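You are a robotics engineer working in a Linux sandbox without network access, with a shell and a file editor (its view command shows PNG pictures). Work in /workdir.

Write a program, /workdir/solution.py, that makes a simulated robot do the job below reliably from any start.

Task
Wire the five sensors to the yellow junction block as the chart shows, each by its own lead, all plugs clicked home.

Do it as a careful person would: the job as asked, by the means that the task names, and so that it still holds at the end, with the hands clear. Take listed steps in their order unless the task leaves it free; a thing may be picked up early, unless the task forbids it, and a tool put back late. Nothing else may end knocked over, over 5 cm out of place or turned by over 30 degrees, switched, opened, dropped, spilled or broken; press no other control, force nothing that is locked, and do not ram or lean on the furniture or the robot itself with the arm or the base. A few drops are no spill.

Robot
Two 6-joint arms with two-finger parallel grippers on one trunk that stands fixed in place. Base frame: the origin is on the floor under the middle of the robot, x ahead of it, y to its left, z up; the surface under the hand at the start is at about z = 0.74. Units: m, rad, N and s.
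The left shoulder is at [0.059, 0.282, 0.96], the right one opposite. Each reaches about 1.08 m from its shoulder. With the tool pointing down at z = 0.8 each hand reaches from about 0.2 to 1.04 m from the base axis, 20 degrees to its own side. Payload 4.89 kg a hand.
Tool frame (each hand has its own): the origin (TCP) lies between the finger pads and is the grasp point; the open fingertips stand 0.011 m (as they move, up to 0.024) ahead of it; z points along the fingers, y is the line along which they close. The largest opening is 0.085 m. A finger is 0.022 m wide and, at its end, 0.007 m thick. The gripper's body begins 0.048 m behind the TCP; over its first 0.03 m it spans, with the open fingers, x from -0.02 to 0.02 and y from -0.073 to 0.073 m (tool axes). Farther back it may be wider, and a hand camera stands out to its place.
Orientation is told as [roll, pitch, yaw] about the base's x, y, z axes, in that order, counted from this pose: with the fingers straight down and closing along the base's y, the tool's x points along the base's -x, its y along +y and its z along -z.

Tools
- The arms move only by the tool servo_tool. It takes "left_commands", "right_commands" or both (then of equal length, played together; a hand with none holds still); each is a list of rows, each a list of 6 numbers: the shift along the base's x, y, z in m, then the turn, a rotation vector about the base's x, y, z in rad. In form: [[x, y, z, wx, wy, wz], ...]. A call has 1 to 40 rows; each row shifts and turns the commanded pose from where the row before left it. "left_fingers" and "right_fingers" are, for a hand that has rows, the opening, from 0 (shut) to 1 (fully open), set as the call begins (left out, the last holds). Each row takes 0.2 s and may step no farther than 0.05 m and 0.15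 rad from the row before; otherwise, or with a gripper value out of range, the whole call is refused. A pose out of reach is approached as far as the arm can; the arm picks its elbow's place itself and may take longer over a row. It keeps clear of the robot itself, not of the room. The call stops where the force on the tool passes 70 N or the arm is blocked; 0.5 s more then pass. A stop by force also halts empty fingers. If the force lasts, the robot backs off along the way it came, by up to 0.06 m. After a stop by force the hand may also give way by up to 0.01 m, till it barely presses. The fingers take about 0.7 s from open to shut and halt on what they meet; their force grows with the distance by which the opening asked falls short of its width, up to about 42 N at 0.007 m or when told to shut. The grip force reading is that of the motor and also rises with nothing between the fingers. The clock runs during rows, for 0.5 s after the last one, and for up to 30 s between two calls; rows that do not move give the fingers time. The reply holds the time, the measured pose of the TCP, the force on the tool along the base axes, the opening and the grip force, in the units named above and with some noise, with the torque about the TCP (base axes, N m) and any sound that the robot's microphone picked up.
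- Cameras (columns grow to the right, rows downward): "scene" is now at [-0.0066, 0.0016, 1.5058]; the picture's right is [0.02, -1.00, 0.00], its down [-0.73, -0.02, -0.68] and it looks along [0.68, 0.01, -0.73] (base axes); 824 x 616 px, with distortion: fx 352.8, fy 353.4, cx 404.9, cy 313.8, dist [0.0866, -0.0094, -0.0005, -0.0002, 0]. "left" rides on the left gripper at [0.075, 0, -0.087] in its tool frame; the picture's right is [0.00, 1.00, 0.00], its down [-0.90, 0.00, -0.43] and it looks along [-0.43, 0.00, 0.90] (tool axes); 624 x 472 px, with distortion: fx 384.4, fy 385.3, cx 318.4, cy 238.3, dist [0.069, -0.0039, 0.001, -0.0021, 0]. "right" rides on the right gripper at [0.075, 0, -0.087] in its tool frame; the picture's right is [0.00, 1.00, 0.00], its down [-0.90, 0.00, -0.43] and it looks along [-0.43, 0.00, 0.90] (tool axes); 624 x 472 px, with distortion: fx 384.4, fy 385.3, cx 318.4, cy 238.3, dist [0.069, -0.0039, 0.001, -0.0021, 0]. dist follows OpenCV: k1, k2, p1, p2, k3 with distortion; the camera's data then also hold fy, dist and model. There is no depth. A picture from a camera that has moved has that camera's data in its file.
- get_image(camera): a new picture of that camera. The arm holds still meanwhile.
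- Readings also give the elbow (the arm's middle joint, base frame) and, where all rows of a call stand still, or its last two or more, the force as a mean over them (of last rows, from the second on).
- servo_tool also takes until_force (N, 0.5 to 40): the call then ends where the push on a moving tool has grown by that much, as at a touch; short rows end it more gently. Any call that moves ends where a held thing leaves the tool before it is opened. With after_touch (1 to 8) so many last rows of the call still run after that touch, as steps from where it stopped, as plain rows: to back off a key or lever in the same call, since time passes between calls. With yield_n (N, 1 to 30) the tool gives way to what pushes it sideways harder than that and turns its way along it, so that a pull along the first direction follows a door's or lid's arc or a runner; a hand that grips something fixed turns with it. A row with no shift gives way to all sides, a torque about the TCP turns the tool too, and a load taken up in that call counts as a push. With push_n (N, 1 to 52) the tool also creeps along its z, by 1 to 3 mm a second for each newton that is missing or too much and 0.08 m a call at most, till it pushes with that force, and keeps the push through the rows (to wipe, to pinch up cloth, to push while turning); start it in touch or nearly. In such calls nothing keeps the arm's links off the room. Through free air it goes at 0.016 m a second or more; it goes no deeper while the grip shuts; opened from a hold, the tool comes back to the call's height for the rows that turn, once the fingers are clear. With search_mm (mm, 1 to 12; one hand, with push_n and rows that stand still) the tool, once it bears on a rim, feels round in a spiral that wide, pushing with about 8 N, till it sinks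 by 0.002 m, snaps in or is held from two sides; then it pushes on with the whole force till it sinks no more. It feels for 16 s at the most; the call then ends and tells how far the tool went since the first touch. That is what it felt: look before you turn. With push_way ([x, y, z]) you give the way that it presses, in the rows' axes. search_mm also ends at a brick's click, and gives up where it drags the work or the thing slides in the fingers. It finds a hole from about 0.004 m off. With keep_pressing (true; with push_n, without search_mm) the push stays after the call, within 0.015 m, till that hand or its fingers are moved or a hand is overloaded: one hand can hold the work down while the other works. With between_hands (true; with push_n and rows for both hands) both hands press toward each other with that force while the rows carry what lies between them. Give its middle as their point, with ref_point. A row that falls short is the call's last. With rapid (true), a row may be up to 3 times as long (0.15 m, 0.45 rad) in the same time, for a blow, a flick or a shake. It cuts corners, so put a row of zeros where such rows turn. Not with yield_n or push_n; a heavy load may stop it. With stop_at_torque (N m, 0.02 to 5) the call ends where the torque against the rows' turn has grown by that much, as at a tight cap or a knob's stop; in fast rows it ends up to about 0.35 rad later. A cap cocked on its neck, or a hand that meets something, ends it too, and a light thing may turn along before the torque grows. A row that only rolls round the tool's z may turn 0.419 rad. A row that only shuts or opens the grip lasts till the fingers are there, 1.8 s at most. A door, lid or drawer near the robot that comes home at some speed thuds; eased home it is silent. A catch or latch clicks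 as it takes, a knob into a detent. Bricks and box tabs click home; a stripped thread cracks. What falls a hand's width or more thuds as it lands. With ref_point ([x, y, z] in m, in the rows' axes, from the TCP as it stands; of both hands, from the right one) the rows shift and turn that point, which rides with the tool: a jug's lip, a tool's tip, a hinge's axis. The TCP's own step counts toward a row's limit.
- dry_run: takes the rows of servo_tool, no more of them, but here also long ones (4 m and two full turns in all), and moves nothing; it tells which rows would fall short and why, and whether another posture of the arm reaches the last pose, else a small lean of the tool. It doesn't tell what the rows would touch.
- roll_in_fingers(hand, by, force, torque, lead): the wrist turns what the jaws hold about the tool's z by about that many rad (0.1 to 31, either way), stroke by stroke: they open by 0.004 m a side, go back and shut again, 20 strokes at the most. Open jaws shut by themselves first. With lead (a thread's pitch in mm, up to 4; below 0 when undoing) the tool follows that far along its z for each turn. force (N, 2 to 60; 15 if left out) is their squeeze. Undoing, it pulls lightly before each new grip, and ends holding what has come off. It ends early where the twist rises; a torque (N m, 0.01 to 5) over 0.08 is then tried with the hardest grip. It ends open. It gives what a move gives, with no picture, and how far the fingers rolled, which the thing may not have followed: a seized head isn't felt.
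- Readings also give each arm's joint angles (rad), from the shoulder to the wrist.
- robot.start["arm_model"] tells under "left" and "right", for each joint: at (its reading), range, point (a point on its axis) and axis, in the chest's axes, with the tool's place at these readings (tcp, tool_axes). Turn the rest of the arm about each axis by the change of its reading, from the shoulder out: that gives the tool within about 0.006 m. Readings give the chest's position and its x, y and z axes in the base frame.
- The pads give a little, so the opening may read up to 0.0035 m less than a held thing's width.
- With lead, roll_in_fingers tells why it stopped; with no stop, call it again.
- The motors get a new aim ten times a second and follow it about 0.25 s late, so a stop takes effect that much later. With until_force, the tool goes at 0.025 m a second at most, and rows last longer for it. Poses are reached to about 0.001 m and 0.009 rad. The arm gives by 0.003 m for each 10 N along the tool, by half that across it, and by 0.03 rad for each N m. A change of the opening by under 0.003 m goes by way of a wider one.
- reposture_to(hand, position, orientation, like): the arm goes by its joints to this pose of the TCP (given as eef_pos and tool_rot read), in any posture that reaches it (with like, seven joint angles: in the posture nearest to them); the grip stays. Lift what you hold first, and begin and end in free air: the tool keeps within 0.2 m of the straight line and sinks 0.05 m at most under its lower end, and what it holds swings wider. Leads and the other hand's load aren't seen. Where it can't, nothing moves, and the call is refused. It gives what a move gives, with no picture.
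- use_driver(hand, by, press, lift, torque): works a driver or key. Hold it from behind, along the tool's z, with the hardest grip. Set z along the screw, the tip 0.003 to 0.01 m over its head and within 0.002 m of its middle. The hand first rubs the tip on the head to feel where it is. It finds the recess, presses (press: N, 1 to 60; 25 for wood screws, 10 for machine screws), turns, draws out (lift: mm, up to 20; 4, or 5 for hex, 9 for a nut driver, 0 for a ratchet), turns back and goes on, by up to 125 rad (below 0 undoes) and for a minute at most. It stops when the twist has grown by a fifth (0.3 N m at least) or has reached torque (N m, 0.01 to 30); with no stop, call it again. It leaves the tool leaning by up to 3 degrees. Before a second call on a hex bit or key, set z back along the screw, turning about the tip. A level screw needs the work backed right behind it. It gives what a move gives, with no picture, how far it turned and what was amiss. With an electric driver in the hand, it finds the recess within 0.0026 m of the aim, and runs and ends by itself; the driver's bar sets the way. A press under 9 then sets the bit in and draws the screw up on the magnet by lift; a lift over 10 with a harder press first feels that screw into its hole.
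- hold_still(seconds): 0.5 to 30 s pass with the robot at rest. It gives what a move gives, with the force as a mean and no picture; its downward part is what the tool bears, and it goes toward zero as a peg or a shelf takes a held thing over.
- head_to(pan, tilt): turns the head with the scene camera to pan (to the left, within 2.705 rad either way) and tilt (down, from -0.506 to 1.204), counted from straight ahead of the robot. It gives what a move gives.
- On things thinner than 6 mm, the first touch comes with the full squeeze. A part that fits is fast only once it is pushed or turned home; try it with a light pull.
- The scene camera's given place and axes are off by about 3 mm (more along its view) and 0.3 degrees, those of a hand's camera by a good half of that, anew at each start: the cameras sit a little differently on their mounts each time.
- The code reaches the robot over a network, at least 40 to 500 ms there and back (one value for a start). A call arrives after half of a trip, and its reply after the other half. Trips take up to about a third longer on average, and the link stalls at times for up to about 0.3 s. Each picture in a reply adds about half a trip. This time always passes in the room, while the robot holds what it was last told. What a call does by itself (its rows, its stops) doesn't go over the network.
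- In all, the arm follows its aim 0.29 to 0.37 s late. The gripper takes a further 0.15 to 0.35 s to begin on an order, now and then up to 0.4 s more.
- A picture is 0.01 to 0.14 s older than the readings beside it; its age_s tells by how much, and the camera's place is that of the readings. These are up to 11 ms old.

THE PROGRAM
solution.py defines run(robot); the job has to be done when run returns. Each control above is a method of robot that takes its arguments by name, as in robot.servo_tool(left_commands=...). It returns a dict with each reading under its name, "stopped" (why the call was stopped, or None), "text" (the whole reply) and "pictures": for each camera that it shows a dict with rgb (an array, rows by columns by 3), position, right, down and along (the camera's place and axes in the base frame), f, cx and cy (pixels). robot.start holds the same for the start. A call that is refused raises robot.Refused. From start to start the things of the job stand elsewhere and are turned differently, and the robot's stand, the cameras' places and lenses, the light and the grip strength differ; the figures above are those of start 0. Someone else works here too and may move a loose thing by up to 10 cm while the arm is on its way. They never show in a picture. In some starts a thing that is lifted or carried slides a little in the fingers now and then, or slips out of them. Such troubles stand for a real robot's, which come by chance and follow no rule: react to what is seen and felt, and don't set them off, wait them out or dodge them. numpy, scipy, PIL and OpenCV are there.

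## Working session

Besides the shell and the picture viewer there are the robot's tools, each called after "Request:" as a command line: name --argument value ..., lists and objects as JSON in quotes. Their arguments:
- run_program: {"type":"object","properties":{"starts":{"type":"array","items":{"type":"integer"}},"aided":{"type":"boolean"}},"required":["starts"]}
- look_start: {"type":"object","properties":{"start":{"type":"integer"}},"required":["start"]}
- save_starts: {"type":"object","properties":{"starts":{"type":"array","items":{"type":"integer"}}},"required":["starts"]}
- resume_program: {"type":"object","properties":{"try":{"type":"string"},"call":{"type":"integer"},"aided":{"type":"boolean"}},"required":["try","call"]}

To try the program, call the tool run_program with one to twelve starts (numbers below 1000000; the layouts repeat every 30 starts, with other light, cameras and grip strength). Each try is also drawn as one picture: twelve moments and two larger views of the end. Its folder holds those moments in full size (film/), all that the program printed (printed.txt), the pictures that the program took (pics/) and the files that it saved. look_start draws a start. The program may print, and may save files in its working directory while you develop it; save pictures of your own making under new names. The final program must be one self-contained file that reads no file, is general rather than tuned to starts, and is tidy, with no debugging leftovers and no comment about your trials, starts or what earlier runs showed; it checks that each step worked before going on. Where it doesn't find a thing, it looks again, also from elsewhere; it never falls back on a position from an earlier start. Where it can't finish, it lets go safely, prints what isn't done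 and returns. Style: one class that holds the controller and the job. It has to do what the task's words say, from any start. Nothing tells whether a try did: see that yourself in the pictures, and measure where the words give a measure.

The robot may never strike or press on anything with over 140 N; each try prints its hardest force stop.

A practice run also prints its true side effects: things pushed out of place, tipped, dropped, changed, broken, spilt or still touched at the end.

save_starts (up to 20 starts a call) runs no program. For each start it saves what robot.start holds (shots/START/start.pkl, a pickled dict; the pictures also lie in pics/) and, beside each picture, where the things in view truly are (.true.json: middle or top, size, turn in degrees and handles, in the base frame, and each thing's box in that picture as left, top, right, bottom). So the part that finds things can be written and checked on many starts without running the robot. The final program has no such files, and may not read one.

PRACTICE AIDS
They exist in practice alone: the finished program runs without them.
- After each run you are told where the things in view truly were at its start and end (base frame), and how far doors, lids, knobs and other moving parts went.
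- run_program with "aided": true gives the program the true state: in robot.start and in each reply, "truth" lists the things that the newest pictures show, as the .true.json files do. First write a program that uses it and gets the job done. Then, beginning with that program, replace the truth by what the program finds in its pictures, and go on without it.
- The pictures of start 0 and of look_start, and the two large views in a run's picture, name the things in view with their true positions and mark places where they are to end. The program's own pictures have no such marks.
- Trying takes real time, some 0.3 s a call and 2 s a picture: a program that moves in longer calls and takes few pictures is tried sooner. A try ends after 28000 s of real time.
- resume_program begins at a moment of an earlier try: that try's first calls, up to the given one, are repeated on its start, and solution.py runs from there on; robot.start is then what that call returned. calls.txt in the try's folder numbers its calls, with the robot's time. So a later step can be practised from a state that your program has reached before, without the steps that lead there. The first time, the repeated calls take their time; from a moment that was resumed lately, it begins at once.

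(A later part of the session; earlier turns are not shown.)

```bash
cd /workdir; cat src/00_head.py src/10_pictures.py src/20_plugs.py
```

```text
"""Wire five sensors to the yellow junction block as the chart shows.

A plug lies flat and a socket faces up, so each plug is gripped at a slant and tipped
upright in the air. The first plug of a lead goes into its sensor, and on the way there
the other plug is laid down on a free spot, from where it is taken to its port.
"""
import itertools
from types import SimpleNamespace as Record

import cv2
import numpy as np
from scipy import ndimage
from scipy.optimize import least_squares, linear_sum_assignment
from scipy.spatial import cKDTree
from scipy.spatial.transform import Rotation

HANDS = ("left", "right")
UP = np.array([0.0, 0.0, 1.0])
HAND_DOWN = np.diag([-1.0, 1.0, -1.0])

# The hand, in its tool frame.
FULL_OPENING = 0.085
PAD_CORNER = np.array([-0.011, 0.0, 0.0235])
CAMERA_PLACE = np.array([0.075, 0.0, -0.0877])
CAMERA_AXES = np.array([[0.0, 1.0, 0.0], [-0.903, 0.0, -0.43], [-0.43, 0.0, 0.903]]).T

# A plug, along its axis from the seam between the coloured body and the metal collar.
PLUG_RADIUS, NOSE_RADIUS, SLEEVE_RADIUS, CABLE_RADIUS = 0.0075, 0.0045, 0.0048, 0.0022
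TIP, SHOULDER, BODY_END, SLEEVE_END = 0.0225, 0.012, -0.025, -0.0345

# Handling: the opening round a plug, and how high a plug is held to trail the other one on its tip.
PLUG_OPENING, TRAILING_HEIGHT = 0.028, 0.28

# How far behind the ports the free lane along the block's front is.
LANE = -0.09

# The block and the sensors.
SOCKETS, SOCKET_PITCH, BLOCK_HEIGHT, SENSOR_HEIGHT = 5, 0.056, 0.032, 0.062
HOLE_RADIUS, RING_RADIUS = 0.0048, 0.0094

# The chart: the length of a lead's bar, and the distance between its rows.
BAR_LENGTH, ROW_PITCH = 0.2008, 0.0416

HUES = {"red": 1.5, "orange": 23.5, "yellow": 54.5, "green": 133.0, "blue": 220.0}
LEADS = ("green", "orange", "black", "blue", "red")


class Trouble(Exception):
    """A step did not work out."""


def unit(v):
    v = np.asarray(v, float)
    return v / np.maximum(np.linalg.norm(v, axis=-1, keepdims=True), 1e-12)


def dot(a, b):
    return np.sum(a * b, axis=-1)


def level(angle):
    """The horizontal unit vector at this angle from the base's x."""
    angle = np.asarray(angle, float)
    return np.stack([np.cos(angle), np.sin(angle), np.zeros_like(angle)], -1)


def bearing(v):
    return np.arctan2(v[..., 1], v[..., 0])


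def wrapped(angle):
    return (angle + np.pi) % (2 * np.pi) - np.pi


def axes_from(z, x):
    """Axes (as columns) with this z, and with x as near to the given one as it can be."""
    z = unit(z)
    x = unit(x - z * dot(x, z)[..., None])
    z = np.broadcast_to(z, x.shape)
    return np.stack([x, np.cross(z, x), z], -1)


def turn_between(first, second):
    return Rotation.from_matrix(second @ first.T).as_rotvec()


def grid(*values):
    """All combinations of the values, as one flat array for each."""
    return [g.ravel() for g in np.meshgrid(*values, indexing="ij")]


def box(centre, half, axes=np.eye(3)):
    return Record(centre=np.asarray(centre, float), half=np.asarray(half, float), axes=axes)


def distance_to_box(points, solid):
    beyond = np.abs((points - solid.centre) @ solid.axes) - solid.half
    return np.linalg.norm(np.maximum(beyond, 0), axis=-1) + np.minimum(beyond.max(-1), 0)


def hand_balls(opening):
    """Balls (x, y, z, radius) that cover the hand; the first twelve are the fingertips."""
    pad, back = opening / 2, 0.0125 * (opening / FULL_OPENING) ** 2.5
    tips = [(x, y * (pad + 0.0065), z - back, 0.0065) for x in (-0.005, 0.005) for y in (-1, 1) for z in (0.017, 0.006, -0.005)]
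    links = [(0, pad + 0.018, -0.016 - back, 0.013), (0, pad * 0.8 + 0.035, -0.033 - back, 0.009),
             (0, pad * 0.5 + 0.047, -0.049 - back, 0.009), (0, pad * 0.2 + 0.057, -0.065 - back, 0.010),
             (0, 0.018, -0.068, 0.021), (0, 0.022, -0.088, 0.022)]
    links += [(x, pad * share + 0.006, z - back, 0.011) for x in (-0.009, 0.009) for share, z in ((1, -0.024), (0.7, -0.044))]
    body = [(0, 0, z, 0.041) for z in (-0.122, -0.16, -0.2, -0.242, -0.265)]
    body += [(-0.040, 0, -0.092, 0.021), (-0.040, 0, -0.108, 0.021), (0.081, 0, -0.097, 0.021), (0.052, 0, -0.114, 0.009)]
    return np.array(tips + [(x, side * y, z, r) for x, y, z, r in links for side in (-1, 1)] + body)


def project(view, points):
    """The pixels at which a view shows points of the base frame."""
    local = (np.asarray(points, float) - view.place) @ view.axes
    depth = np.maximum(local[..., 2], 1e-3)
    x, y = np.clip(local[..., 0] / depth, -2, 2), np.clip(local[..., 1] / depth, -2, 2)
    k1, k2, p1, p2, k3 = view.dist
    r2 = np.minimum(x * x + y * y, 3.0)
    gain = 1 + r2 * (k1 + r2 * (k2 + r2 * k3))
    u = x * gain + 2 * p1 * x * y + p2 * (r2 + 2 * x * x)
    v = y * gain + p1 * (r2 + 2 * y * y) + 2 * p2 * x * y
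    return np.stack([u, v], -1) * view.lens[[0, 1], [0, 1]] + view.lens[:2, 2]


def rays(view, pixels):
    pixels = np.asarray(pixels, float)
    flat = cv2.undistortPoints(pixels.reshape(-1, 1, 2), view.lens, view.dist).reshape(-1, 2)
    return unit(np.c_[flat, np.ones(len(flat))] @ view.axes.T).reshape(pixels.shape[:-1] + (3,))


def at_height(view, pixels, z):
    way = rays(view, pixels)
    return view.place + way * ((z - view.place[2]) / np.minimum(way[..., 2], -1e-3))[..., None]


def meeting_point(sightings):
    """The point nearest to the rays of (view, pixel) pairs."""
    across = [np.eye(3) - np.outer(way, way) for way in (rays(view, pixel) for view, pixel in sightings)]
    return np.linalg.solve(sum(across), sum(a @ view.place for a, (view, _) in zip(across, sightings)))


def sample(view, layer, points):
    """What a layer of a view shows at points of the base frame; zero outside the picture."""
    pixels = project(view, points).astype(np.float32)
    flat = np.zeros((-(-pixels[..., 0].size // 1024) * 1024, 2), np.float32)
    flat[:pixels[..., 0].size] = pixels.reshape(-1, 2)
    values = cv2.remap(layer, flat.reshape(-1, 1024, 2), None, cv2.INTER_LINEAR)
    return values.reshape((len(flat),) + layer.shape[2:])[:pixels[..., 0].size].reshape(pixels.shape[:-1] + layer.shape[2:])


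def sheet(centre, down, right, half_down, half_right, step):
    """A regular array of points on a plane, to draw a view on."""
    rows, columns = (np.arange(-round(half / step), round(half / step) + 1) * step for half in (half_down, half_right))
    return centre + rows[:, None, None] * down + columns[None, :, None] * right


def balanced(rgb, white=None):
    """The picture scaled so that its grey surfaces are (1, 1, 1), and that scale."""
    image = cv2.GaussianBlur(rgb.astype(np.float32), (0, 0), 0.6)
    if white is None:
        some = image[::3, ::3].reshape(-1, 3)
        top = some.max(1)
        plain = top - some.min(1) < 0.27 * top
        white = np.median(some[plain & (top > 0.55 * np.percentile(top[plain], 90))], 0)
    return image / white, white


def colour_layer(view, colour):
    """For each pixel, from 0 to 1, how surely it has this colour."""
    if colour not in view.layers:
        hue, saturation, value = cv2.split(cv2.cvtColor(view.image, cv2.COLOR_RGB2HSV))
        if colour == "black":
            share = np.clip((0.62 - value) / 0.24, 0, 1) * np.clip((0.16 - saturation * value) / 0.06, 0, 1)
        else:
            width = 14 if colour in ("red", "orange", "yellow") else 36
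            near = np.clip((width - np.abs((hue - HUES[colour] + 180) % 360 - 180)) / (0.4 * width), 0, 1)
            share = near * np.clip((saturation - 0.2) / 0.32, 0, 1) * np.clip((saturation * value - 0.05) / 0.06, 0, 1)
        view.layers[colour] = (share * view.clear).astype(np.float32)
    return view.layers[colour]


def blobs(mask, least):
    """The pixels (column, row) of each connected patch of a mask, largest first."""
    count, labels, stats, _ = cv2.connectedComponentsWithStats(mask.astype(np.uint8))
    order = sorted((k for k in range(1, count) if stats[k, 4] >= least), key=lambda k: -stats[k, 4])
    return [np.argwhere(labels == k)[:, ::-1].astype(float) for k in order]


def long_axis(points):
    middle = points.mean(0)
    return middle, np.linalg.eigh(np.cov((points - middle).T))[1][:, -1]




def plug_cover(view, ways, seam, way, blur):
    """For rays of a view, how much of each meets a plug's coloured part, its metal, and what lies behind it."""
    side = np.cross(way, ways)
    sine = np.maximum(np.linalg.norm(side, axis=-1), 0.05)
    cosine, offset = dot(ways, way), view.place - seam
    across = np.abs(dot(side, offset)) / sine
    along = (dot(offset, way) - cosine * dot(ways, offset)) / sine ** 2

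    def edge(margin):
        return 0.5 + 0.5 * np.tanh(margin / blur)

    def chord(radius):
        return np.sqrt(np.maximum(radius ** 2 - across ** 2, 1e-10)) / sine

    def cylinder(radius, first, last):
        spread = chord(radius) * np.abs(cosine)
        return edge(radius - across) * edge((along + spread - first) * sine) * edge((last - along + spread) * sine)

    thick = cylinder(PLUG_RADIUS, BODY_END, SHOULDER)
    body = thick * edge((chord(PLUG_RADIUS) * cosine - along) * sine)
    coloured = body + (1 - thick) * cylinder(SLEEVE_RADIUS, SLEEVE_END, BODY_END + 0.005)
    metal = thick - body + (1 - thick) * cylinder(NOSE_RADIUS, SHOULDER - 0.005, TIP)
    return coloured, metal, (1 - coloured) * edge(SLEEVE_END - along)


def plug_pixels(view, seam, way, margin):
    """The pixels on and near a plug that nothing of the robot hides, and their share of all."""
    ends = project(view, [seam + SLEEVE_END * way, seam + TIP * way]).round().astype(int)
    scale = view.lens[0, 0] / dot(seam - view.place, view.axes[:, 2])
    width = int(np.clip(2 * (PLUG_RADIUS + margin) * scale, 1, 200))
    mask = cv2.line(np.zeros(view.clear.shape, np.uint8), tuple(ends[0].tolist()), tuple(ends[1].tolist()), 1, width)
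    rows, columns = np.nonzero(mask * view.clear)
    return rows, columns, len(rows) / (width * np.linalg.norm(ends[1] - ends[0]) + np.pi * width ** 2 / 4)


def plug_misfit(view, colour, seam, way):
    """A function that compares a view with a plug near this pose; None if the view does not show that place."""
    rows, columns, share = plug_pixels(view, seam, way, 0.005)
    if len(rows) < 100 or share < 0.8:
        return None
    ways, shown = rays(view, np.c_[columns, rows]), colour_layer(view, colour)[rows, columns]
    blur = max(1.2 * np.linalg.norm(seam - view.place) / view.lens[0, 0], 0.0006)
    coloured = plug_cover(view, ways, seam, way, blur)[0]
    if np.percentile(view.image[rows, columns].max(-1)[coloured < 0.5], 70) < 0.5:
        return None

    def misfit(seam, way):
        cover, metal, behind = plug_cover(view, ways, seam, way, blur)
        if colour == "black":
            cover, behind = cover + 0.35 * metal, behind + 0.4 * metal
        return (cover - shown) * (1 - 0.9 * np.minimum(behind, 1)) / np.sqrt(max(coloured.sum(), 1))

    return misfit


def fit_plug(views, plug):
    """Refine a lying plug's pose: on its level from one view, freely from several. Its doubt is the share that does not fit."""
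    misfits = [plug_misfit(view, plug.colour, plug.seam, plug.way) for view in views]
    if None in misfits:
        return None
    side = unit(np.cross(UP, plug.way))
    steps = np.array([unit(plug.way * [1, 1, 0]), side, UP])

    def pose(values):
        values = np.r_[values, 0, 0]
        return plug.seam + values[[0, 1, 3]] @ steps, unit(plug.way + 40 * (values[2] * side + values[4] * np.cross(plug.way, side)))

    values = least_squares(lambda v: np.concatenate([misfit(*pose(v)) for misfit in misfits]), np.zeros(3 if len(views) == 1 else 5),
                           x_scale=1e-3, loss="soft_l1", f_scale=0.012, max_nfev=15).x
    seam, way = pose(values)
    return Record(colour=plug.colour, seam=seam, way=way, doubt=max(np.sum(misfit(seam, way) ** 2) for misfit in misfits))


def lying_plugs(view, colour, near, reach, free):
    """The plugs of a colour that lie flat within reach of a point, the surest first."""
    step = 0.001
    points = sheet(near, level(0), level(np.pi / 2), reach, reach, step)
    drawn = sample(view, colour_layer(view, colour), points)
    drawn[(points - view.place) @ view.axes[:, 2] < 0.05] = 0
    thick, wide = (cv2.blur(drawn, (size, size)) for size in (11, 35))
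    hopeful = (thick > 0.62) & (wide < 0.72)
    hopeful[hopeful] = free(points[hopeful])
    headings = np.radians(np.arange(0, 360, 6))
    marks = [(s, t, 1 / 9) for s in (-0.022, -0.0125, -0.003) for t in (-0.0045, 0, 0.0045)]
    marks += [(-0.030, 0, 0.25), (-0.039, 0, 0.2), (0.005, 0, -0.2), (0.009, 0, -0.1), (0.029, 0, -0.1)]
    marks += [(s, side * t, -0.09) for s, t in ((-0.02, 0.011), (-0.005, 0.011), (-0.034, 0.0085), (0.017, 0.0085)) for side in (-1, 1)]
    marks = np.array(marks)
    offsets = (marks[:, 0, None] + 0.0125) * level(headings)[:, None] + marks[:, 1, None] * level(headings + np.pi / 2)[:, None]
    spots = points[::2, ::2][hopeful[::2, ::2]][:4000]
    if not len(spots):
        return []
    scores = sample(view, colour_layer(view, colour), spots[:, None, None] + offsets) @ marks[:, 2]
    plugs = []
    for _ in range(8):
        spot, turn = np.unravel_index(np.argmax(scores), scores.shape)
        if scores[spot, turn] < 0.6:
            break
        scores[np.linalg.norm(spots - spots[spot], axis=1) < 0.014] = 0
        ways = level(headings[turn] + np.array([0, np.pi]))
        plugs += filter(None, (fit_plug([view], Record(colour=colour, seam=spots[spot] + 0.0125 * way, way=way)) for way in ways))
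    return distinct(plug for plug in plugs if plug.doubt < (0.2 if colour == "black" else 0.3))


def middle_of(plug):
    return plug.seam + BODY_END / 2 * plug.way


def distinct(plugs):
    """The plugs by their doubt, each only once."""
    kept = []
    for plug in sorted(plugs, key=lambda plug: plug.doubt):
        if all(np.linalg.norm(middle_of(plug) - middle_of(other)) > 0.013 for other in kept):
            kept.append(plug)
    return kept


def lead_points(view, colour, z):
    """Where the thin things of a colour lie, if they lie at this height: points, and the number of each one's piece."""
    mask = (colour_layer(view, colour) > 0.35).astype(np.uint8)
    size = int(0.024 * view.lens[0, 0] / (view.place[2] - z)) | 1
    broad = cv2.morphologyEx(np.maximum(mask, view.clear < 0.5), cv2.MORPH_OPEN, np.ones((size, size), np.uint8))
    _, labels, stats, _ = cv2.connectedComponentsWithStats(mask * (1 - cv2.dilate(broad, np.ones((7, 7), np.uint8))))
    rows, columns = np.nonzero((labels > 0) & (stats[labels, 4] > 25))
    if not len(rows):
        return np.zeros((0, 3)), rows
    return at_height(view, np.c_[columns, rows], z), labels[rows, columns]
```

```bash
cd /workdir; cat src/30_arm.py src/50_find.py
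```

```text
class Wiring:
    """The controller of the two arms, and the job."""

    def __init__(self, robot):
        self.robot = robot
        self.reading = robot.start
        self.arms = {hand: self.arm_geometry(hand) for hand in HANDS}
        self.aim = {hand: self.pose(hand) for hand in HANDS}
        self.opening = {hand: FULL_OPENING for hand in HANDS}
        self.mount = {hand: np.zeros(6) for hand in HANDS}
        self.table = 0.74
        self.centre = np.array([0.66, 0.0, self.table])
        self.axes = np.eye(3)
        self.solids = []
        self.chart = []
        self.sockets = {}
        self.plugged = {}
        self.lying = {}
        self.clutter = {}
        self.buried = set()
        self.held = None

    # ---------------------------------------------------------------- the arms' geometry

    def arm_geometry(self, hand):
        model = self.reading["arm_model"][hand]
        point, axis = np.array(model["point"]), np.array(model["axis"])
        tcp, pointing, side = np.array(model["tcp"]), np.array(model["tool_axes"])[2], axis[1]
        wrist = tcp + pointing * dot(point[5] - tcp, pointing)

        def in_plane(v):
            return np.linalg.norm(v - side * dot(v, side))

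        return Record(base=point[0] + self.reading["chest position"], offset=dot(wrist - point[0], side),
                      upper=in_plane(point[3] - point[1]), fore=in_plane(point[4] - point[3]),
                      link=in_plane(wrist - point[4]), tool=np.linalg.norm(tcp - wrist), range=np.array(model["range"]))

    def posture(self, hand, place, axes):
        """The arm's angles and links at tool poses, and how far (m) each pose is within reach."""
        arm, z = self.arms[hand], axes[..., 2]
        wrist = place - arm.tool * z
        span = wrist - arm.base
        heading = bearing(span) - np.arcsin(np.clip(arm.offset / np.hypot(span[..., 0], span[..., 1]), -1, 1))
        out, side = level(heading), level(heading + np.pi / 2)
        link = unit(np.cross(z, side))
        hinge = wrist - arm.link * link
        ahead, high = dot(hinge - arm.base, out), (hinge - arm.base)[..., 2]
        stretch = np.hypot(ahead, high)
        bend = np.arccos(np.clip((stretch ** 2 - arm.upper ** 2 - arm.fore ** 2) / (2 * arm.upper * arm.fore), -1, 1))
        lean = np.arctan2(ahead, high) - np.arctan2(arm.fore * np.sin(bend), arm.upper + arm.fore * np.cos(bend))
        elbow = arm.base + arm.upper * (np.sin(lean)[..., None] * out + np.cos(lean)[..., None] * UP)
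        rise, swing = np.arctan2(link[..., 2], dot(link, out)), np.arcsin(np.clip(dot(z, side), -1, 1))
        twist = np.arctan2(-dot(axes[..., 0], np.cross(z, link)), -dot(axes[..., 0], link))
        spare = np.minimum.reduce([arm.range[6, 1] - np.abs(twist), arm.range[3, 1] - bend - 0.2, 1.35 - np.abs(swing),
                                   lean - arm.range[1, 0] - 0.6, 1.9 - np.abs(rise), 1.7 - np.abs(heading)])
        inward = arm.offset * side
        balls = [((wrist + hinge) / 2, 0.042), (hinge + 0.2 * inward, 0.048), (hinge - 0.5 * inward, 0.045)]
        balls += [(hinge - inward + share * (elbow - hinge), 0.048) for share in (0, 0.15, 0.3, 0.5, 0.75)]
        return Record(angles=np.stack([heading, rise, swing, twist], -1),
                      reach=np.minimum(arm.upper + arm.fore - stretch, 0.15 * spare),
                      centres=np.stack([c for c, _ in balls], -2), radii=np.array([r for _, r in balls]))

    @staticmethod
    def axes_at(angles):
        heading, rise, swing, twist = (angles[..., k, None] for k in range(4))
        side = level(heading[..., 0] + np.pi / 2)
        link = np.cos(rise) * level(heading[..., 0]) + np.sin(rise) * UP
        z = np.cos(swing) * np.cross(side, link) + np.sin(swing) * side
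        return axes_from(z, -np.cos(twist) * link - np.sin(twist) * np.cross(z, link))

    def body(self, hand, place, axes, opening):
        """Balls that cover hand and forearm at tool poses: centres, radii, and the reach to spare."""
        balls, arm = hand_balls(opening), self.posture(hand, place, axes)
        centres = place[..., None, :] + np.einsum("...ij,kj->...ki", axes, balls[:, :3])
        return np.concatenate([centres, arm.centres], -2), np.r_[balls[:, 3], arm.radii], arm.reach

    def room(self, hand, place, axes, opening=None, without=None):
        """For tool poses: the reach to spare and the gap to the nearest thing (fingertips may touch the table)."""
        centres, radii, reach = self.body(hand, place, axes, self.opening[hand] if opening is None else opening)
        gaps = centres[..., 2] - self.table
        gaps[..., :12] += 0.02
        gaps = np.minimum(gaps, 0.8 - np.abs(centres[..., 1] - self.centre[1]))
        gaps = np.minimum(gaps, distance_to_box(centres, box([0, 0, 0.6], [0.15, 0.5, 0.36])))
        for solid in self.solids + self.chart + [self.standing_plug(key) for key in self.plugged if key != without]:
            gaps = np.minimum(gaps, distance_to_box(centres, solid))
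        other = HANDS[hand == "left"]
        others, other_radii, _ = self.body(other, *self.aim[other], self.opening[other])
        for centre, radius in zip(others[12::3], other_radii[12::3]):
            gaps = np.minimum(gaps, np.linalg.norm(centres - centre, axis=-1) - radius - 0.04)
        return reach, (gaps - radii).min(-1)

    def standing_plug(self, key):
        top = SHOULDER - SLEEVE_END
        return box(self.sockets[key] + UP * top / 2, [0.006, 0.006, top / 2], self.axes)

    # ---------------------------------------------------------------- moving

    def pose(self, hand):
        turn = Rotation.from_euler("xyz", self.reading[hand + "_tool_rot"]).as_matrix()
        return np.array(self.reading[hand + "_eef_pos"], float), turn @ HAND_DOWN

    def force(self, hand):
        return np.array(self.reading[hand + "_wrist_force"], float)

    def heard(self, sound):
        return any(line.startswith("heard") and sound in line for line in self.reading["text"].splitlines())

    def send(self, hand, rows, **options):
        """Play rows; tell whether they ran to their end."""
        for first in range(0, len(rows), 40):
            part = np.array(rows[first:first + 40], float)
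            options.update({hand + "_commands": part.tolist(), hand + "_fingers": self.opening[hand] / FULL_OPENING})
            try:
                self.reading = self.robot.servo_tool(**options)
            except self.robot.Refused as refusal:
                raise Trouble(f"a move was refused ({refusal})") from None
            place, axes = self.aim[hand]
            for row in part:
                place, axes = place + row[:3], Rotation.from_rotvec(row[3:]).as_matrix() @ axes
            cut_short = self.reading["stopped"] or "short by" in self.reading["text"] or "push_n" in options
            self.aim[hand] = self.pose(hand) if cut_short else (place, axes)
            if self.reading["stopped"]:
                return False
        return True

    def follow(self, hand, poses, step=0.03, rest=0, **options):
        """Go through poses on straight lines, then rest for some rows."""
        rows, (place, axes) = [], self.aim[hand]
        for next_place, next_axes in poses:
            shift, turn = next_place - place, turn_between(axes, next_axes)
            count = max(1, int(np.ceil(max(np.linalg.norm(shift) / step, np.linalg.norm(turn) / 0.14) - 1e-6)))
            rows += [np.r_[shift, turn] / count] * count
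            place, axes = next_place, next_axes
        return self.send(hand, rows + [np.zeros(6)] * rest, **options)

    def shift(self, hand, by, **options):
        place, axes = self.aim[hand]
        return self.follow(hand, [(place + by, axes)], **options)

    def set_fingers(self, hand, opening, rows=5):
        self.opening[hand] = opening
        self.send(hand, [np.zeros(6)] * rows)

    def path(self, hand, start, goal, lift=0.0, step=0.03):
        """Poses from start to goal, on a line or an arch, with the wrist turning within its range."""
        first, last = (self.posture(hand, *pose).angles for pose in (start, goal))
        top = max(start[0][2], goal[0][2]) + lift
        corners = [start[0], goal[0]]
        if lift:
            corners[1:1] = [np.r_[start[0][:2], top], np.r_[goal[0][:2], top]]
        poses = []
        for k, (here, there) in enumerate(zip(corners, corners[1:])):
            turning = not lift or k == 1
            turn = np.linalg.norm(turn_between(start[1], goal[1])) + 0.3 * np.abs(last - first).max() if turning else 0
            count = int(max(np.linalg.norm(there - here) / step, turn / 0.14)) + 1
            for share in np.arange(1, count + 1) / count:
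                axes = self.axes_at(first + share * (last - first)) if turning else (start, None, goal)[k][1]
                poses.append((here + share * (there - here), axes))
        return poses

    def safe_path(self, hand, start, goal, step=0.03, without=None):
        """The lowest path that stays in reach and clear of things."""
        best, best_merit = None, 0.0
        ends = self.room(hand, *(np.array(part) for part in zip(start, goal)), without=without)
        middle = np.r_[(start[0][:2] + goal[0][:2]) / 2 - 0.12 * unit(goal[0] - self.arms[hand].base)[:2],
                       max(start[0][2], goal[0][2], self.table + 0.24)]
        angles = (self.posture(hand, *start).angles + self.posture(hand, *goal).angles) / 2
        detour = (middle, self.axes_at(angles))
        options = [self.path(hand, start, goal, lift, step) for lift in (0.0, 0.01, 0.05, 0.1, 0.16)]
        options.append(self.path(hand, start, detour, 0.01, step) + self.path(hand, detour, goal, 0.01, step))
        for poses in options:
            places, axes = (np.array(part) for part in zip(*poses))
            reach, gap = self.room(hand, places, axes, without=without)
            from_ends = [np.linalg.norm(places - end[0], axis=1) for end in (start, goal)]
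            wanted = np.minimum.reduce([np.full(len(poses), 0.05)] + [0.8 * e + 0.3 * d for e, d in zip(ends[1], from_ends)])
            merit = min((gap - wanted).min() + 0.05, 0.05 + 5 * (reach.min() - min(0.004, ends[0].min() - 0.001)))
            if merit >= 0.05:
                return poses
            if merit > best_merit and gap.min() > min(0.004, ends[1].min() - 0.001) and reach.min() > -0.003:
                best, best_merit = poses, merit
        return best

    def travel(self, hand, place, axes, step=0.035, rest=1):
        poses = self.safe_path(hand, self.aim[hand], (place, axes), step)
        if poses is None:
            raise Trouble(f"no clear way for the {hand} hand")
        if not self.follow(hand, poses, step=step, rest=rest):
            raise Trouble(f"the {hand} hand was stopped: {self.reading['stopped']}")

    def parking_pose(self, hand):
        return np.array([0.42, 0.5 * np.sign(self.arms[hand].base[1]), self.table + 0.36]), HAND_DOWN

    def park(self, hand):
        if np.linalg.norm(self.aim[hand][0] - self.parking_pose(hand)[0]) > 0.02:
            self.travel(hand, *self.parking_pose(hand), step=0.045, rest=0)

    def make_way_for(self, hand):
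        self.park(HANDS[hand == "left"])

    # ---------------------------------------------------------------- looking

    def view_of(self, camera, picture):
        lens = np.array([[picture["f"], 0, picture["cx"]], [0, picture.get("fy", picture["f"]), picture["cy"]], [0, 0, 1.0]])
        axes = Rotation.from_matrix(np.c_[picture["right"], picture["down"], picture["along"]]).as_matrix()
        view = Record(camera=camera, lens=lens, dist=np.array(picture.get("dist", np.zeros(5)), float), layers={},
                      given=(np.array(picture["position"], float), axes), rgb=picture["rgb"])
        view.image, view.white = balanced(picture["rgb"])
        self.place_view(view, self.mount.get(camera, np.zeros(6)))
        hidden = np.zeros(view.image.shape[:2], np.uint8)
        for hand in HANDS:
            centres, radii, _ = self.body(hand, *self.pose(hand), self.reading[hand + "_width"])
            depths = (centres - view.place) @ view.axes[:, 2]
            sizes = picture["f"] * (radii + 0.003) / np.maximum(depths, 1e-3)
            for pixel, size, depth in zip(project(view, centres), sizes, depths):
                if depth > 0.055:
                    cv2.circle(hidden, (int(pixel[0]), int(pixel[1])), int(size) + 2, 1, -1)
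        view.clear = (1 - hidden).astype(np.float32)
        return view

    @staticmethod
    def place_view(view, mount):
        """Set a view's pose from the given one and the way its camera sits on the mount."""
        place, axes = view.given
        view.place, view.axes = place + axes @ mount[:3], axes @ Rotation.from_rotvec(mount[3:]).as_matrix()

    def picture(self, camera):
        return self.view_of(camera, self.robot.get_image(camera=camera)["pictures"][camera])

    def viewpoint(self, hand, target, distance, along=-UP, downward=None, raised=0.12, within=0.8):
        """The best pose to see a target from about this way, with the picture's down toward a bearing."""
        tilt, toward, roll = grid(np.radians(np.arange(0, 81, 8)), np.radians(np.arange(0, 360, 20)), np.radians(np.arange(0, 360, 15)))
        ways = np.sin(tilt)[:, None] * level(toward) - np.cos(tilt)[:, None] * UP
        off = np.arccos(np.clip(ways @ unit(along), -1, 1))
        ways, roll, off = (a[off < within] for a in (ways, roll, off))
        down = axes_from(ways, level(roll))[..., 0]
        sight = ways * np.cos(raised) + down * np.sin(raised)
        axes = axes_from(sight, np.cross(down, ways)) @ CAMERA_AXES.T
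        places = target - distance * ways - axes @ CAMERA_PLACE
        cost = off + (0.5 * np.abs(wrapped(roll - downward)) if downward is not None else 0)
        cost = cost + 0.1 * np.abs(self.posture(hand, places, axes).angles - self.posture(hand, *self.aim[hand]).angles).sum(-1)
        order = np.argsort(cost)[:1500]
        reach, gap = self.room(hand, places[order], axes[order])
        lowest = (places[order] + axes[order] @ PAD_CORNER)[:, 2] - self.table
        good = order[(reach > 0.015) & (gap > 0.04) & (lowest > 0.03)]
        return (cost[good[0]], places[good[0]], axes[good[0]]) if len(good) else None

    def look_at(self, target, distance, hand=None, **wishes):
        """Take a picture of a spot with the given hand, or else with the one on its side."""
        if hand is None:
            hand = HANDS[int(target[1] < 0)]
        self.make_way_for(hand)
        if self.opening[hand] > 0:
            self.opening[hand] = FULL_OPENING
        for farther in (0.0, 0.06, 0.12):
            found = self.viewpoint(hand, target, distance + farther, **wishes)
            if found:
                self.travel(hand, *found[1:], step=0.045, rest=2)
                return self.picture(hand)
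        raise Trouble("a spot is out of sight")

    def local(self, ahead, left, up=0.0):
        """A point given from the foot of the block's middle port, along the block's axes."""
        return self.centre + self.axes @ [ahead, left, up]


    # ---------------------------------------------------------------- finding the leads

    def on_open_table(self, points, eye):
        """Which points are on the table, and neither in nor behind the block, the sensors or the chart."""
        local = (points - self.centre) @ self.axes
        free = (local[:, 0] > -0.176) & (local[:, 0] < 0.55) & (np.abs(local[:, 1]) < 0.75)
        toward = unit(eye - points)
        for solid, ahead in itertools.product(self.solids + self.chart[:1], (0, 0.015, 0.03, 0.05, 0.075)):
            free &= distance_to_box(points + ahead * toward, solid) > 0.002
        return free

    def plugs_in(self, view, colour, near, reach):
        near = np.r_[near[:2], self.table + PLUG_RADIUS]
        plugs = lying_plugs(view, colour, near, reach, lambda points: self.on_open_table(points, view.place))
        for plug in plugs:
            plug.view = view
        return plugs

    def cable_in(self, view, colour):
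        points, pieces = lead_points(view, colour, self.table + CABLE_RADIUS)
        keep = self.on_open_table(points, view.place)
        return points[keep], pieces[keep]

    def note_leads(self, view, colours, near, reach=0.33):
        """Note where a view shows these leads and their plugs, and whether something lies across them."""
        for colour in colours:
            plugs = self.plugs_in(view, colour, near, reach)[:2]
            known = self.lying.get(colour)
            if not plugs or (known and len(known) > len(plugs)):
                continue
            points, pieces = self.cable_in(view, colour)
            self.lying[colour], self.clutter[colour] = plugs, points
            self.buried.add(colour)
            if len(plugs) == 2 and len(points):
                ends = pieces[cKDTree(points).query([middle_of(plug) for plug in plugs])[1]]
                if ends[0] == ends[1]:
                    self.buried.discard(colour)
                    self.clutter[colour] = points[pieces == ends[0]]

    def look_over(self, spot, colours, distance=0.46, hand=None, downward=None):
        """Look down on a part of the table, with the fingers toward the block."""
        if downward is None:
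            downward = -np.sign(dot(spot - self.centre, self.axes[:, 1])) * np.pi / 2
        view = self.look_at(np.r_[spot[:2], self.table], distance, hand, downward=downward, raised=0.2)
        self.note_leads(view, colours, spot)
        return view

    def search_for(self, colour, guesses):
        """Look for the loose plugs of a lead: first where they should be, then all over the table."""
        self.lying.pop(colour, None)
        spots = [(guess, 0.34) for guess in guesses] + [(guess, 0.48) for guess in guesses]
        others = [self.local(*offset) for offset in ((-0.1, 0.02), (0.03, 0.3), (0.03, -0.3), (0.07, -0.02), (0.2, 0.3), (0.2, -0.3),
                                                     (-0.06, 0.5), (-0.06, -0.5), (0.22, 0.02))]
        spots += [(spot, 0.44) for spot in sorted(others, key=lambda spot: np.linalg.norm(spot - guesses[0]) if guesses else 0)]
        for spot, distance in spots:
            try:
                self.look_over(spot, [colour], distance)
            except Trouble:
                continue
            if colour in self.lying:
                return self.lying[colour]
        raise Trouble(f"no loose {colour} plug is to be seen")
```

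```bash
cd /workdir; cat src/60_grasp.py src/70_insert.py; cat dev/hooks.py
```

```text
    # ---------------------------------------------------------------- picking a plug up

    def grasp_pose(self, plug, slant):
        """The tool pose that has the pads on both sides of a plug's body, their corners level with its underside."""
        above = axes_from(plug.way, UP)[:, 0]
        axes = axes_from(np.cos(slant) * plug.way - np.sin(slant) * above, above)
        corner = plug.seam + (0.0031 * (1 / np.tan(slant) - np.tan(slant)) - 0.0115) * plug.way - 0.0063 * above
        corner[2] = max(corner[2], self.table + 0.0012)
        return corner - axes @ PAD_CORNER, axes

    @staticmethod
    def in_hand(plug, place, axes):
        return Record(colour=plug.colour, seam=(plug.seam - place) @ axes, way=plug.way @ axes)

    def upright_pose(self, held, seam, toward):
        """The tool pose that has a held plug tip down with its seam at a point, the hand leaning toward a bearing."""
        axes = axes_from(-UP, level(toward)) @ axes_from(held.way, np.array([1.0, 0, 0])).T
        return seam - axes @ held.seam, axes

    def insertion_plan(self, hand, held, key, wish, via):
        """The cost and the bearing of the best way for a hand to take a held plug by some points into a socket."""
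        toward = np.radians(np.arange(0, 360, 7.5))
        place, axes = self.upright_pose(held, self.sockets[key] + SHOULDER * UP, toward)
        reach, gap = self.room(hand, place, axes, PLUG_OPENING, without=key)
        for point in [self.sockets[key] + 0.1 * UP, *via]:
            reach = np.minimum(reach, self.posture(hand, *self.upright_pose(held, point, toward)).reach)
        cost = np.abs(wrapped(toward - wish)) + 60 * np.maximum(0.016 - gap, 0) + 20 * np.maximum(0.04 - reach, 0)
        cost[(reach < 0.008) | (gap < 0.002)] = np.inf
        return cost.min(), toward[cost.argmin()]

    def finger_room(self, plug, others):
        """How far the nearest foreign cable or plug is from where the fingers go down."""
        if not len(others):
            return 0.02
        frame = axes_from(UP, plug.way)
        return min(distance_to_box(others, box(plug.seam - 0.012 * plug.way, [0.011, PLUG_OPENING / 2 + 0.006, 0.05], frame)).min(), 0.02)

    def grasp_plans(self, plugs, key, wishes, via):
        """The ways to take one of these plugs to a socket, the best first."""
        plans = []
        for plug, hand, slant in itertools.product(plugs, HANDS, np.radians([25, 30, 35, 40, 45, 50, 55, 60, 67])):
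            place, axes = self.grasp_pose(plug, slant)
            other, before = HANDS[hand == "left"], self.aim.copy()
            self.aim[other] = self.parking_pose(other)
            reach, gap = self.room(hand, np.array([place, place - 0.06 * axes[:, 2], place + 0.1 * UP]), np.array([axes] * 3), PLUG_OPENING)
            cost, toward = self.insertion_plan(hand, self.in_hand(plug, place, axes), key, wishes[hand], via)
            self.aim = before
            if reach.min() < 0.006 or gap.min() < 0.001 or cost == np.inf:
                continue
            others = [points for colour, points in self.clutter.items() if colour != plug.colour]
            others += [[middle_of(twin) + along * twin.way for along in (-0.02, 0, 0.02, 0.035)] for twin in plugs if twin is not plug]
            cost += 2 * abs(slant - 0.63) + 60 * max(0.012 - gap.min(), 0) + 20 * max(0.04 - reach.min(), 0) + 3 * plug.doubt
            cost += 150 * max(0.004 - self.finger_room(plug, np.concatenate(others) if others else []), 0)
            cost += 0.5 * abs(self.posture(hand, place, axes).angles[2]) + 1.5 * abs(place[1] - self.arms[hand].base[1])
            plans.append(Record(cost=cost, plug=plug, hand=hand, slant=slant, toward=toward))
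        return sorted(plans, key=lambda plan: plan.cost)

    def settle(self, hand, place, axes, tolerance=0.0004):
        """Correct the aim till the tool is measured at a pose."""
        for _ in range(3):
            now, now_axes = self.pose(hand)
            shift, turn = place - now, turn_between(now_axes, axes)
            if np.linalg.norm(shift) < tolerance and np.linalg.norm(turn) < 0.006:
                return
            if np.linalg.norm(shift) > 0.015 or np.linalg.norm(turn) > 0.1:
                raise Trouble(f"the {hand} hand does not get to its pose")
            self.send(hand, [np.r_[shift, turn], np.zeros(6)])

    def find_again(self, view, plug):
        """The same plug in a newer view, if it is still there."""
        seen = self.plugs_in(view, plug.colour, plug.seam, 0.06)
        seen = [other for other in seen if np.linalg.norm(middle_of(other) - middle_of(plug)) < 0.022 and dot(other.way, plug.way) > 0.75]
        if not seen:
            raise Trouble(f"the {plug.colour} plug is not where it was")
        return seen[0]

    def side_view(self, plug, hand):
        """A picture of a lying plug from its side, which shows how it is inclined."""
        side = unit(np.cross(UP, plug.way))
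        options = []
        for way, lean in itertools.product((side, -side), (1.0, 0.6)):
            along = unit(lean * way - UP)
            found = self.viewpoint(hand, plug.seam, 0.24, along=along, raised=0.05, within=0.25)
            eye = plug.seam - 0.24 * along
            if found and self.on_open_table(np.array([plug.seam, plug.seam + SLEEVE_END * plug.way]), eye).all():
                options.append((found[0] - lean, *found[1:]))
        if not options:
            return None
        self.opening[hand] = PLUG_OPENING + 0.02
        self.travel(hand, *min(options, key=lambda option: option[0])[1:], step=0.045, rest=2)
        return self.picture(hand)

    def pick(self, plan):
        """Look at the plug from its side and from close by, and grip it."""
        hand, plug = plan.hand, plan.plug
        self.make_way_for(hand)
        views = [self.side_view(plug, hand) or plug.view]
        place, axes = self.grasp_pose(plug, plan.slant)
        self.opening[hand] = PLUG_OPENING + 0.012
        self.travel(hand, place - 0.06 * axes[:, 2], axes, rest=2)
        views.append(self.picture(hand))
        plug = near = self.find_again(views[1], plug)
        for _ in range(2):
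            plug = plug and fit_plug(views, plug)
        note_lying(self, views, near, plug)
        if plug is None or plug.doubt > 0.25:
            raise Trouble(f"the {near.colour} plug is not seen clearly")
        place, axes = self.grasp_pose(plug, plan.slant)
        self.opening[hand] = PLUG_OPENING
        above = place - 0.008 * axes[:, 2] + 0.004 * UP
        self.follow(hand, [(above, axes)], step=0.012, rest=2)
        self.settle(hand, above, axes, 0.0008)
        self.shift(hand, place - above, step=0.003, until_force=6, rest=1)
        log("  down", (self.pose(hand)[0] - place).round(4), self.force(hand), self.reading["stopped"])
        self.set_fingers(hand, 0.0, rows=6)
        self.held = self.in_hand(plug, *self.pose(hand))
        self.held.hand, self.held.seam[1], self.held.way[1] = hand, 0, 0
        self.held.way = unit(self.held.way)
        log("  grip", self.reading[hand + "_width"], self.reading[hand + "_finger_force"], self.force(hand), self.held)
        if not self.holding():
            self.let_go()
            raise Trouble(f"the {plug.colour} plug was not gripped well")
        self.shift(hand, 0.03 * UP, step=0.012, rest=1)
        self.check_hold()

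    def holding(self):
        return 0.0125 < self.reading[self.held.hand + "_width"] < 0.0168

    def check_hold(self):
        view = self.picture(self.held.hand)
        note_held(self, view)
        if not self.holding():
            raise Trouble(f"the {self.held.colour} plug has slipped out")

    def let_go(self):
        """Open the fingers a little and draw back along them."""
        hand, self.held = self.held.hand, None
        self.set_fingers(hand, PLUG_OPENING, rows=4)
        self.shift(hand, -0.05 * self.aim[hand][1][:, 2] + 0.012 * UP, step=0.012)

    # ---------------------------------------------------------------- carrying and plugging in

    def carry(self, seam, toward, step=0.03, rest=0):
        """Take the held plug, tip down, to a point."""
        self.travel(self.held.hand, *self.upright_pose(self.held, seam, toward), step=step, rest=rest)
        if not self.holding():
            raise Trouble(f"the {self.held.colour} plug has slipped out")

    def held_seam(self):
        place, axes = self.pose(self.held.hand)
        return place + axes @ self.held.seam

    def landing(self, colour, port, side):
        """The merit and the place of the best spot before the block, on one side of a port, for a lead's other plug."""
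        port_left = dot(self.sockets[port] - self.centre, self.axes[:, 1])
        others = np.concatenate([np.full((1, 3), 9.0)] + [points for other, points in self.clutter.items() if other != colour])
        options = []
        for away in (0.24, 0.21, 0.18, 0.15):
            spot = self.local(LANE, port_left + side * away)
            strip = box(spot - side * 0.01 * self.axes[:, 1], [0.001, 0.04, 0.1], self.axes)
            options.append((min(distance_to_box(others, strip).min(), 0.05) + 0.15 * away, spot))
        return max(options, key=lambda option: option[0])

    def trail(self, plug, spot, key):
        """Points for the held plug that trail the other one to a spot, and pay the cable out from there to a socket."""
        (ahead, left, _), goal, socket = ((point - self.centre) @ self.axes for point in (plug.seam - 0.05 * plug.way, spot, self.sockets[key]))
        side = np.sign(goal[1] - socket[1])
        outside = side * max(side * left, 0.2 if ahead > -0.05 else 0, side * goal[1] - 0.04)
        course = [(max(ahead, LANE), outside, TRAILING_HEIGHT), (LANE, outside, TRAILING_HEIGHT),
                  (LANE, goal[1] - side * 0.13, TRAILING_HEIGHT), (LANE, goal[1] - side * 0.22, 0.19), (-0.03, socket[1], 0.13)]
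        return [self.local(*point) for point in course] + [self.sockets[key] + 0.08 * UP]

    def lay_out(self, course, toward):
        hand = self.held.hand
        self.shift(hand, 0.07 * UP, step=0.015)
        self.carry(course[0], toward, step=0.012)
        trace(self, "lifted")
        for point in course[1:]:
            self.follow(hand, [self.upright_pose(self.held, point, toward)], step=0.012)
            trace(self, "lay")

    def lift_across(self, tied, key, toward):
        """Take the second plug of a lead up over the first, and from there over to its socket."""
        hand, anchor, socket = self.held.hand, self.sockets[tied], self.sockets[key]
        start = self.held_seam()
        self.shift(hand, 0.09 * UP + 0.25 * (anchor - start) * [1, 1, 0], step=0.02)
        self.carry(anchor + 0.25 * (start - anchor) * [1, 1, 0] + 0.2 * UP, toward, step=0.022)
        self.carry(anchor + 0.55 * (socket - anchor) + 0.17 * UP, toward, step=0.02)
        self.carry(socket + 0.085 * UP, toward, step=0.02)

    def depth_in(self, key):
        """How deep the tip of the held plug is under a socket's face."""
        return self.sockets[key][2] - self.held_seam()[2] + TIP

    def plug_in(self, key, toward):
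        """Push the held plug into a socket till it clicks, try it with a light pull, and let go."""
        hand, socket = self.held.hand, self.sockets[key]
        self.carry(socket + (TIP + 0.02) * UP, toward, step=0.015, rest=1)
        self.check_hold()
        pose = self.upright_pose(self.held, socket + (TIP + 0.004) * UP, toward)
        self.follow(hand, [pose], step=0.008, rest=2)
        self.settle(hand, *pose)
        self.shift(hand, -0.012 * UP, step=0.001, until_force=6)
        log("  touch", round(self.depth_in(key), 4), self.force(hand), (self.held_seam() - socket)[:2].round(4))
        if self.depth_in(key) > 0.0015:
            self.shift(hand, -0.022 * UP, step=0.001, until_force=22)
        else:
            tip = self.aim[hand][1] @ (self.held.seam + TIP * self.held.way)
            self.send(hand, [np.zeros(6)] * 5, push_n=25, search_mm=6, push_way=[0, 0, -1], ref_point=tip.tolist())
        clicked = self.heard("snap")
        log("  push", clicked, round(self.depth_in(key), 4), self.force(hand), (self.held_seam() - socket)[:2].round(4))
        self.unload(hand)
        depth = self.depth_in(key)
        fast = not self.shift(hand, 0.008 * UP, step=0.001, until_force=4)
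        log("  pull", fast, round(depth, 4), round(self.depth_in(key), 4), self.force(hand))
        if not (fast and (clicked or depth > 0.0085)):
            self.shift(hand, 0.025 * UP, step=0.003)
            raise Trouble(f"the {self.held.colour} plug did not click home")
        self.unload(hand)
        self.plugged[key] = self.held.colour
        self.let_go()

    def unload(self, hand):
        """Give way till the tool bears hardly any force."""
        for _ in range(3):
            force = self.force(hand)
            if np.linalg.norm(force) < 2:
                return
            self.send(hand, [np.r_[np.clip(0.00022 * force, -0.006, 0.006), 0, 0, 0], np.zeros(6)])

    # ---------------------------------------------------------------- the job

    def connect_first(self, colour, port):
        plugs = self.lying.get(colour) or self.search_for(colour, [])
        side = np.sign(dot(plugs[0].seam - self.centre, self.axes[:, 1]))
        _, spot = self.landing(colour, port, side)
        wish = bearing(-side * self.axes[:, 1])
        plans = self.grasp_plans(plugs, port, {hand: wish for hand in HANDS}, self.trail(plugs[0], spot, port))
        if not plans:
            raise Trouble(f"no {colour} plug can be gripped")
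        plan = plans[0]
        log("first", colour, plan, (spot - self.centre).round(3), side)
        self.pick(plan)
        self.lay_out(self.trail(plan.plug, spot, port), plan.toward)
        self.plug_in(port, plan.toward)
        return spot

    def connect_second(self, colour, port, sensor, guess):
        plugs = self.search_for(colour, [guess])
        front = bearing(-self.axes[:, 0])
        plans = self.grasp_plans(plugs[:1], sensor, {"left": front - 0.5, "right": front + 0.5}, [self.sockets[port] + 0.2 * UP])
        if not plans:
            raise Trouble(f"no {colour} plug can be gripped")
        plan = plans[0]
        log("second", colour, plan, "rel", ((plan.plug.seam - self.sockets[port]) @ self.axes).round(3))
        self.pick(plan)
        self.lift_across(port, sensor, plan.toward)
        self.plug_in(sensor, plan.toward)

    def recover(self):
        if self.held and self.holding():
            self.let_go()
        self.held = None
        for hand in HANDS:
            self.shift(hand, 0.08 * UP)

    def do_job(self):
        wiring = self.survey()
        log(wiring)
        failures = 0
        sides = {1, -1}
        while failures < 3:
            open_leads = [colour for colour, keys in wiring.items() if not all(key in self.plugged for key in keys)]
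            if not open_leads:
                break
            try:
                begun = [colour for colour in open_leads if colour in self.plugged.values()]
                if begun:
                    sensor, port = wiring[begun[0]]
                    self.connect_second(begun[0], port, sensor, guess)
                    self.clutter.pop(begun[0], None)
                    continue
                for side in sides:
                    for colour in open_leads:
                        if colour in self.lying and dot(self.lying[colour][0].seam - self.centre, self.axes[:, 1]) * side > 0:
                            del self.lying[colour]
                    if any(colour not in self.lying for colour in open_leads):
                        self.look_over(self.local(0.04, side * 0.28), open_leads)
                colour = min(open_leads, key=lambda c: (c in self.buried or c not in self.lying, self.lying[c][0].seam[0] if c in self.lying else 9))
                log("buried", self.buried, {c: len(p) for c, p in self.lying.items()})
                if colour not in self.lying:
                    self.search_for(colour, [])
                sides = {np.sign(dot(self.lying[colour][0].seam - self.centre, self.axes[:, 1]))}
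                guess = self.connect_first(colour, wiring[colour][1])
            except Trouble as trouble:
                log("TROUBLE", trouble)
                failures += 1
                sides = {1, -1}
                self.recover()
        self.look_at(self.local(0.06, 0, 0.06), 0.4, "left", downward=1.57)
        for hand in HANDS:
            self.park(hand)


def run(robot):
    Wiring(robot).do_job()


# ---- dev hooks
import pickle, traceback, time as _time
np.set_printoptions(suppress=True, linewidth=250, precision=4)
_W = [None]; _T = [None]; _calls = [0]; _held = []
def log(*a):
    t = _W[0].reading.get("time", 0) if _W[0] else 0
    with open("log.txt", "a") as f: print("%6.1f c%d" % (t, _calls[0]), *[_short(x) for x in a], file=f)
def _short(x):
    if isinstance(x, Record): return "{" + " ".join(k + "=" + str(_short(v)) for k, v in vars(x).items() if k != "view") + "}"
    if isinstance(x, (float, np.floating)): return round(float(x), 4)
    return x
def _truth(w, colour):
    T = _T[0] or []
    if isinstance(T, dict): T = T.get("things", [])
    return [t for t in T if t["name"] == colour + " plug"]
def note_held(w, view):
    h = w.held
    v = Record(**{k: x for k, x in vars(view).items() if k not in ("image", "layers")}); v.clear = v.clear.astype(bool)
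    _held.append(dict(view=v, held=Record(**vars(h)), pose=w.pose(h.hand), truth=_truth(w, h.colour), call=_calls[0], width=w.reading[h.hand + "_width"]))
    pickle.dump(_held, open("held.pkl", "wb"))
    P, R = w.pose(h.hand); c = P + R @ (h.seam - 0.006 * h.way)
    for t in sorted(_truth(w, h.colour), key=lambda t: np.linalg.norm(t["centre"] - c))[:1]:
        log("  held err(tool)", ((t["centre"] - c) @ R * 1000).round(1), "tilt", np.degrees(np.arccos(abs((R @ h.way)[2]))).round(1), t["tilt"], "width", w.reading[h.hand + "_width"])
class _Counted:
    def __init__(s, r): s._r = r; s.start = r.start; s.Refused = r.Refused
    def __getattr__(s, n):
        f = getattr(s._r, n)
        def g(**k):
            _calls[0] += 1
            r = f(**k)
            if "truth" in r: _T[0] = r["truth"]
            extra = [l for l in r.get("text", "").splitlines() if l.startswith("heard") or "short by" in l]
            if (r.get("stopped") and "until_force" not in k and "push_n" not in k) or [e for e in extra if e != "heard: snap"]: log("   !", (r.get("stopped") or "")[:90], extra)
            return r
        return g
def run(robot):
    w = Wiring(_Counted(robot)); _W[0] = w
    try:
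        w.do_job()
    except Exception:
        log(traceback.format_exc()); print(traceback.format_exc()[-300:])
    pickle.dump({k: x for k, x in vars(w).items() if k not in ("robot", "reading", "lying")}, open("state.pkl", "wb"))
    print("plugged", len(w.plugged), "t", w.reading.get("time"))
def _slim(view):
    v = Record(**{k: x for k, x in vars(view).items() if k not in ("image", "layers")}); v.clear = v.clear.astype(bool); return v
def trace(w, tag):
    A = w.held_seam(); T = sorted(_truth(w, w.held.colour), key=lambda t: -np.linalg.norm(t["centre"] - A))[:1]
    log("   tr", tag, "A", (A - w.centre).round(3), [((np.array(t["centre"]) - w.centre).round(3).tolist(), t["tilt"]) for t in T])
_lying = []
def note_lying(w, views, near, plug):
    T = sorted(_truth(w, near.colour), key=lambda t: np.linalg.norm(t["centre"] - near.seam))[:1]
    near = Record(**{k: x for k, x in vars(near).items() if k != "view"})
    _lying.append(dict(views=[_slim(v) for v in views], near=near, plug=plug, truth=T, table=w.table))
    pickle.dump(_lying, open("lying.pkl", "wb"))
    if plug and T:
        log("  fit", plug.colour, "err", ((plug.seam - 0.006 * plug.way - T[0]["centre"]) * 1000).round(1), "tilt", np.degrees(np.arccos(abs(plug.way[2]))).round(1), T[0]["tilt"], "doubt", plug.doubt)
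    else: log("  fit", plug)
```

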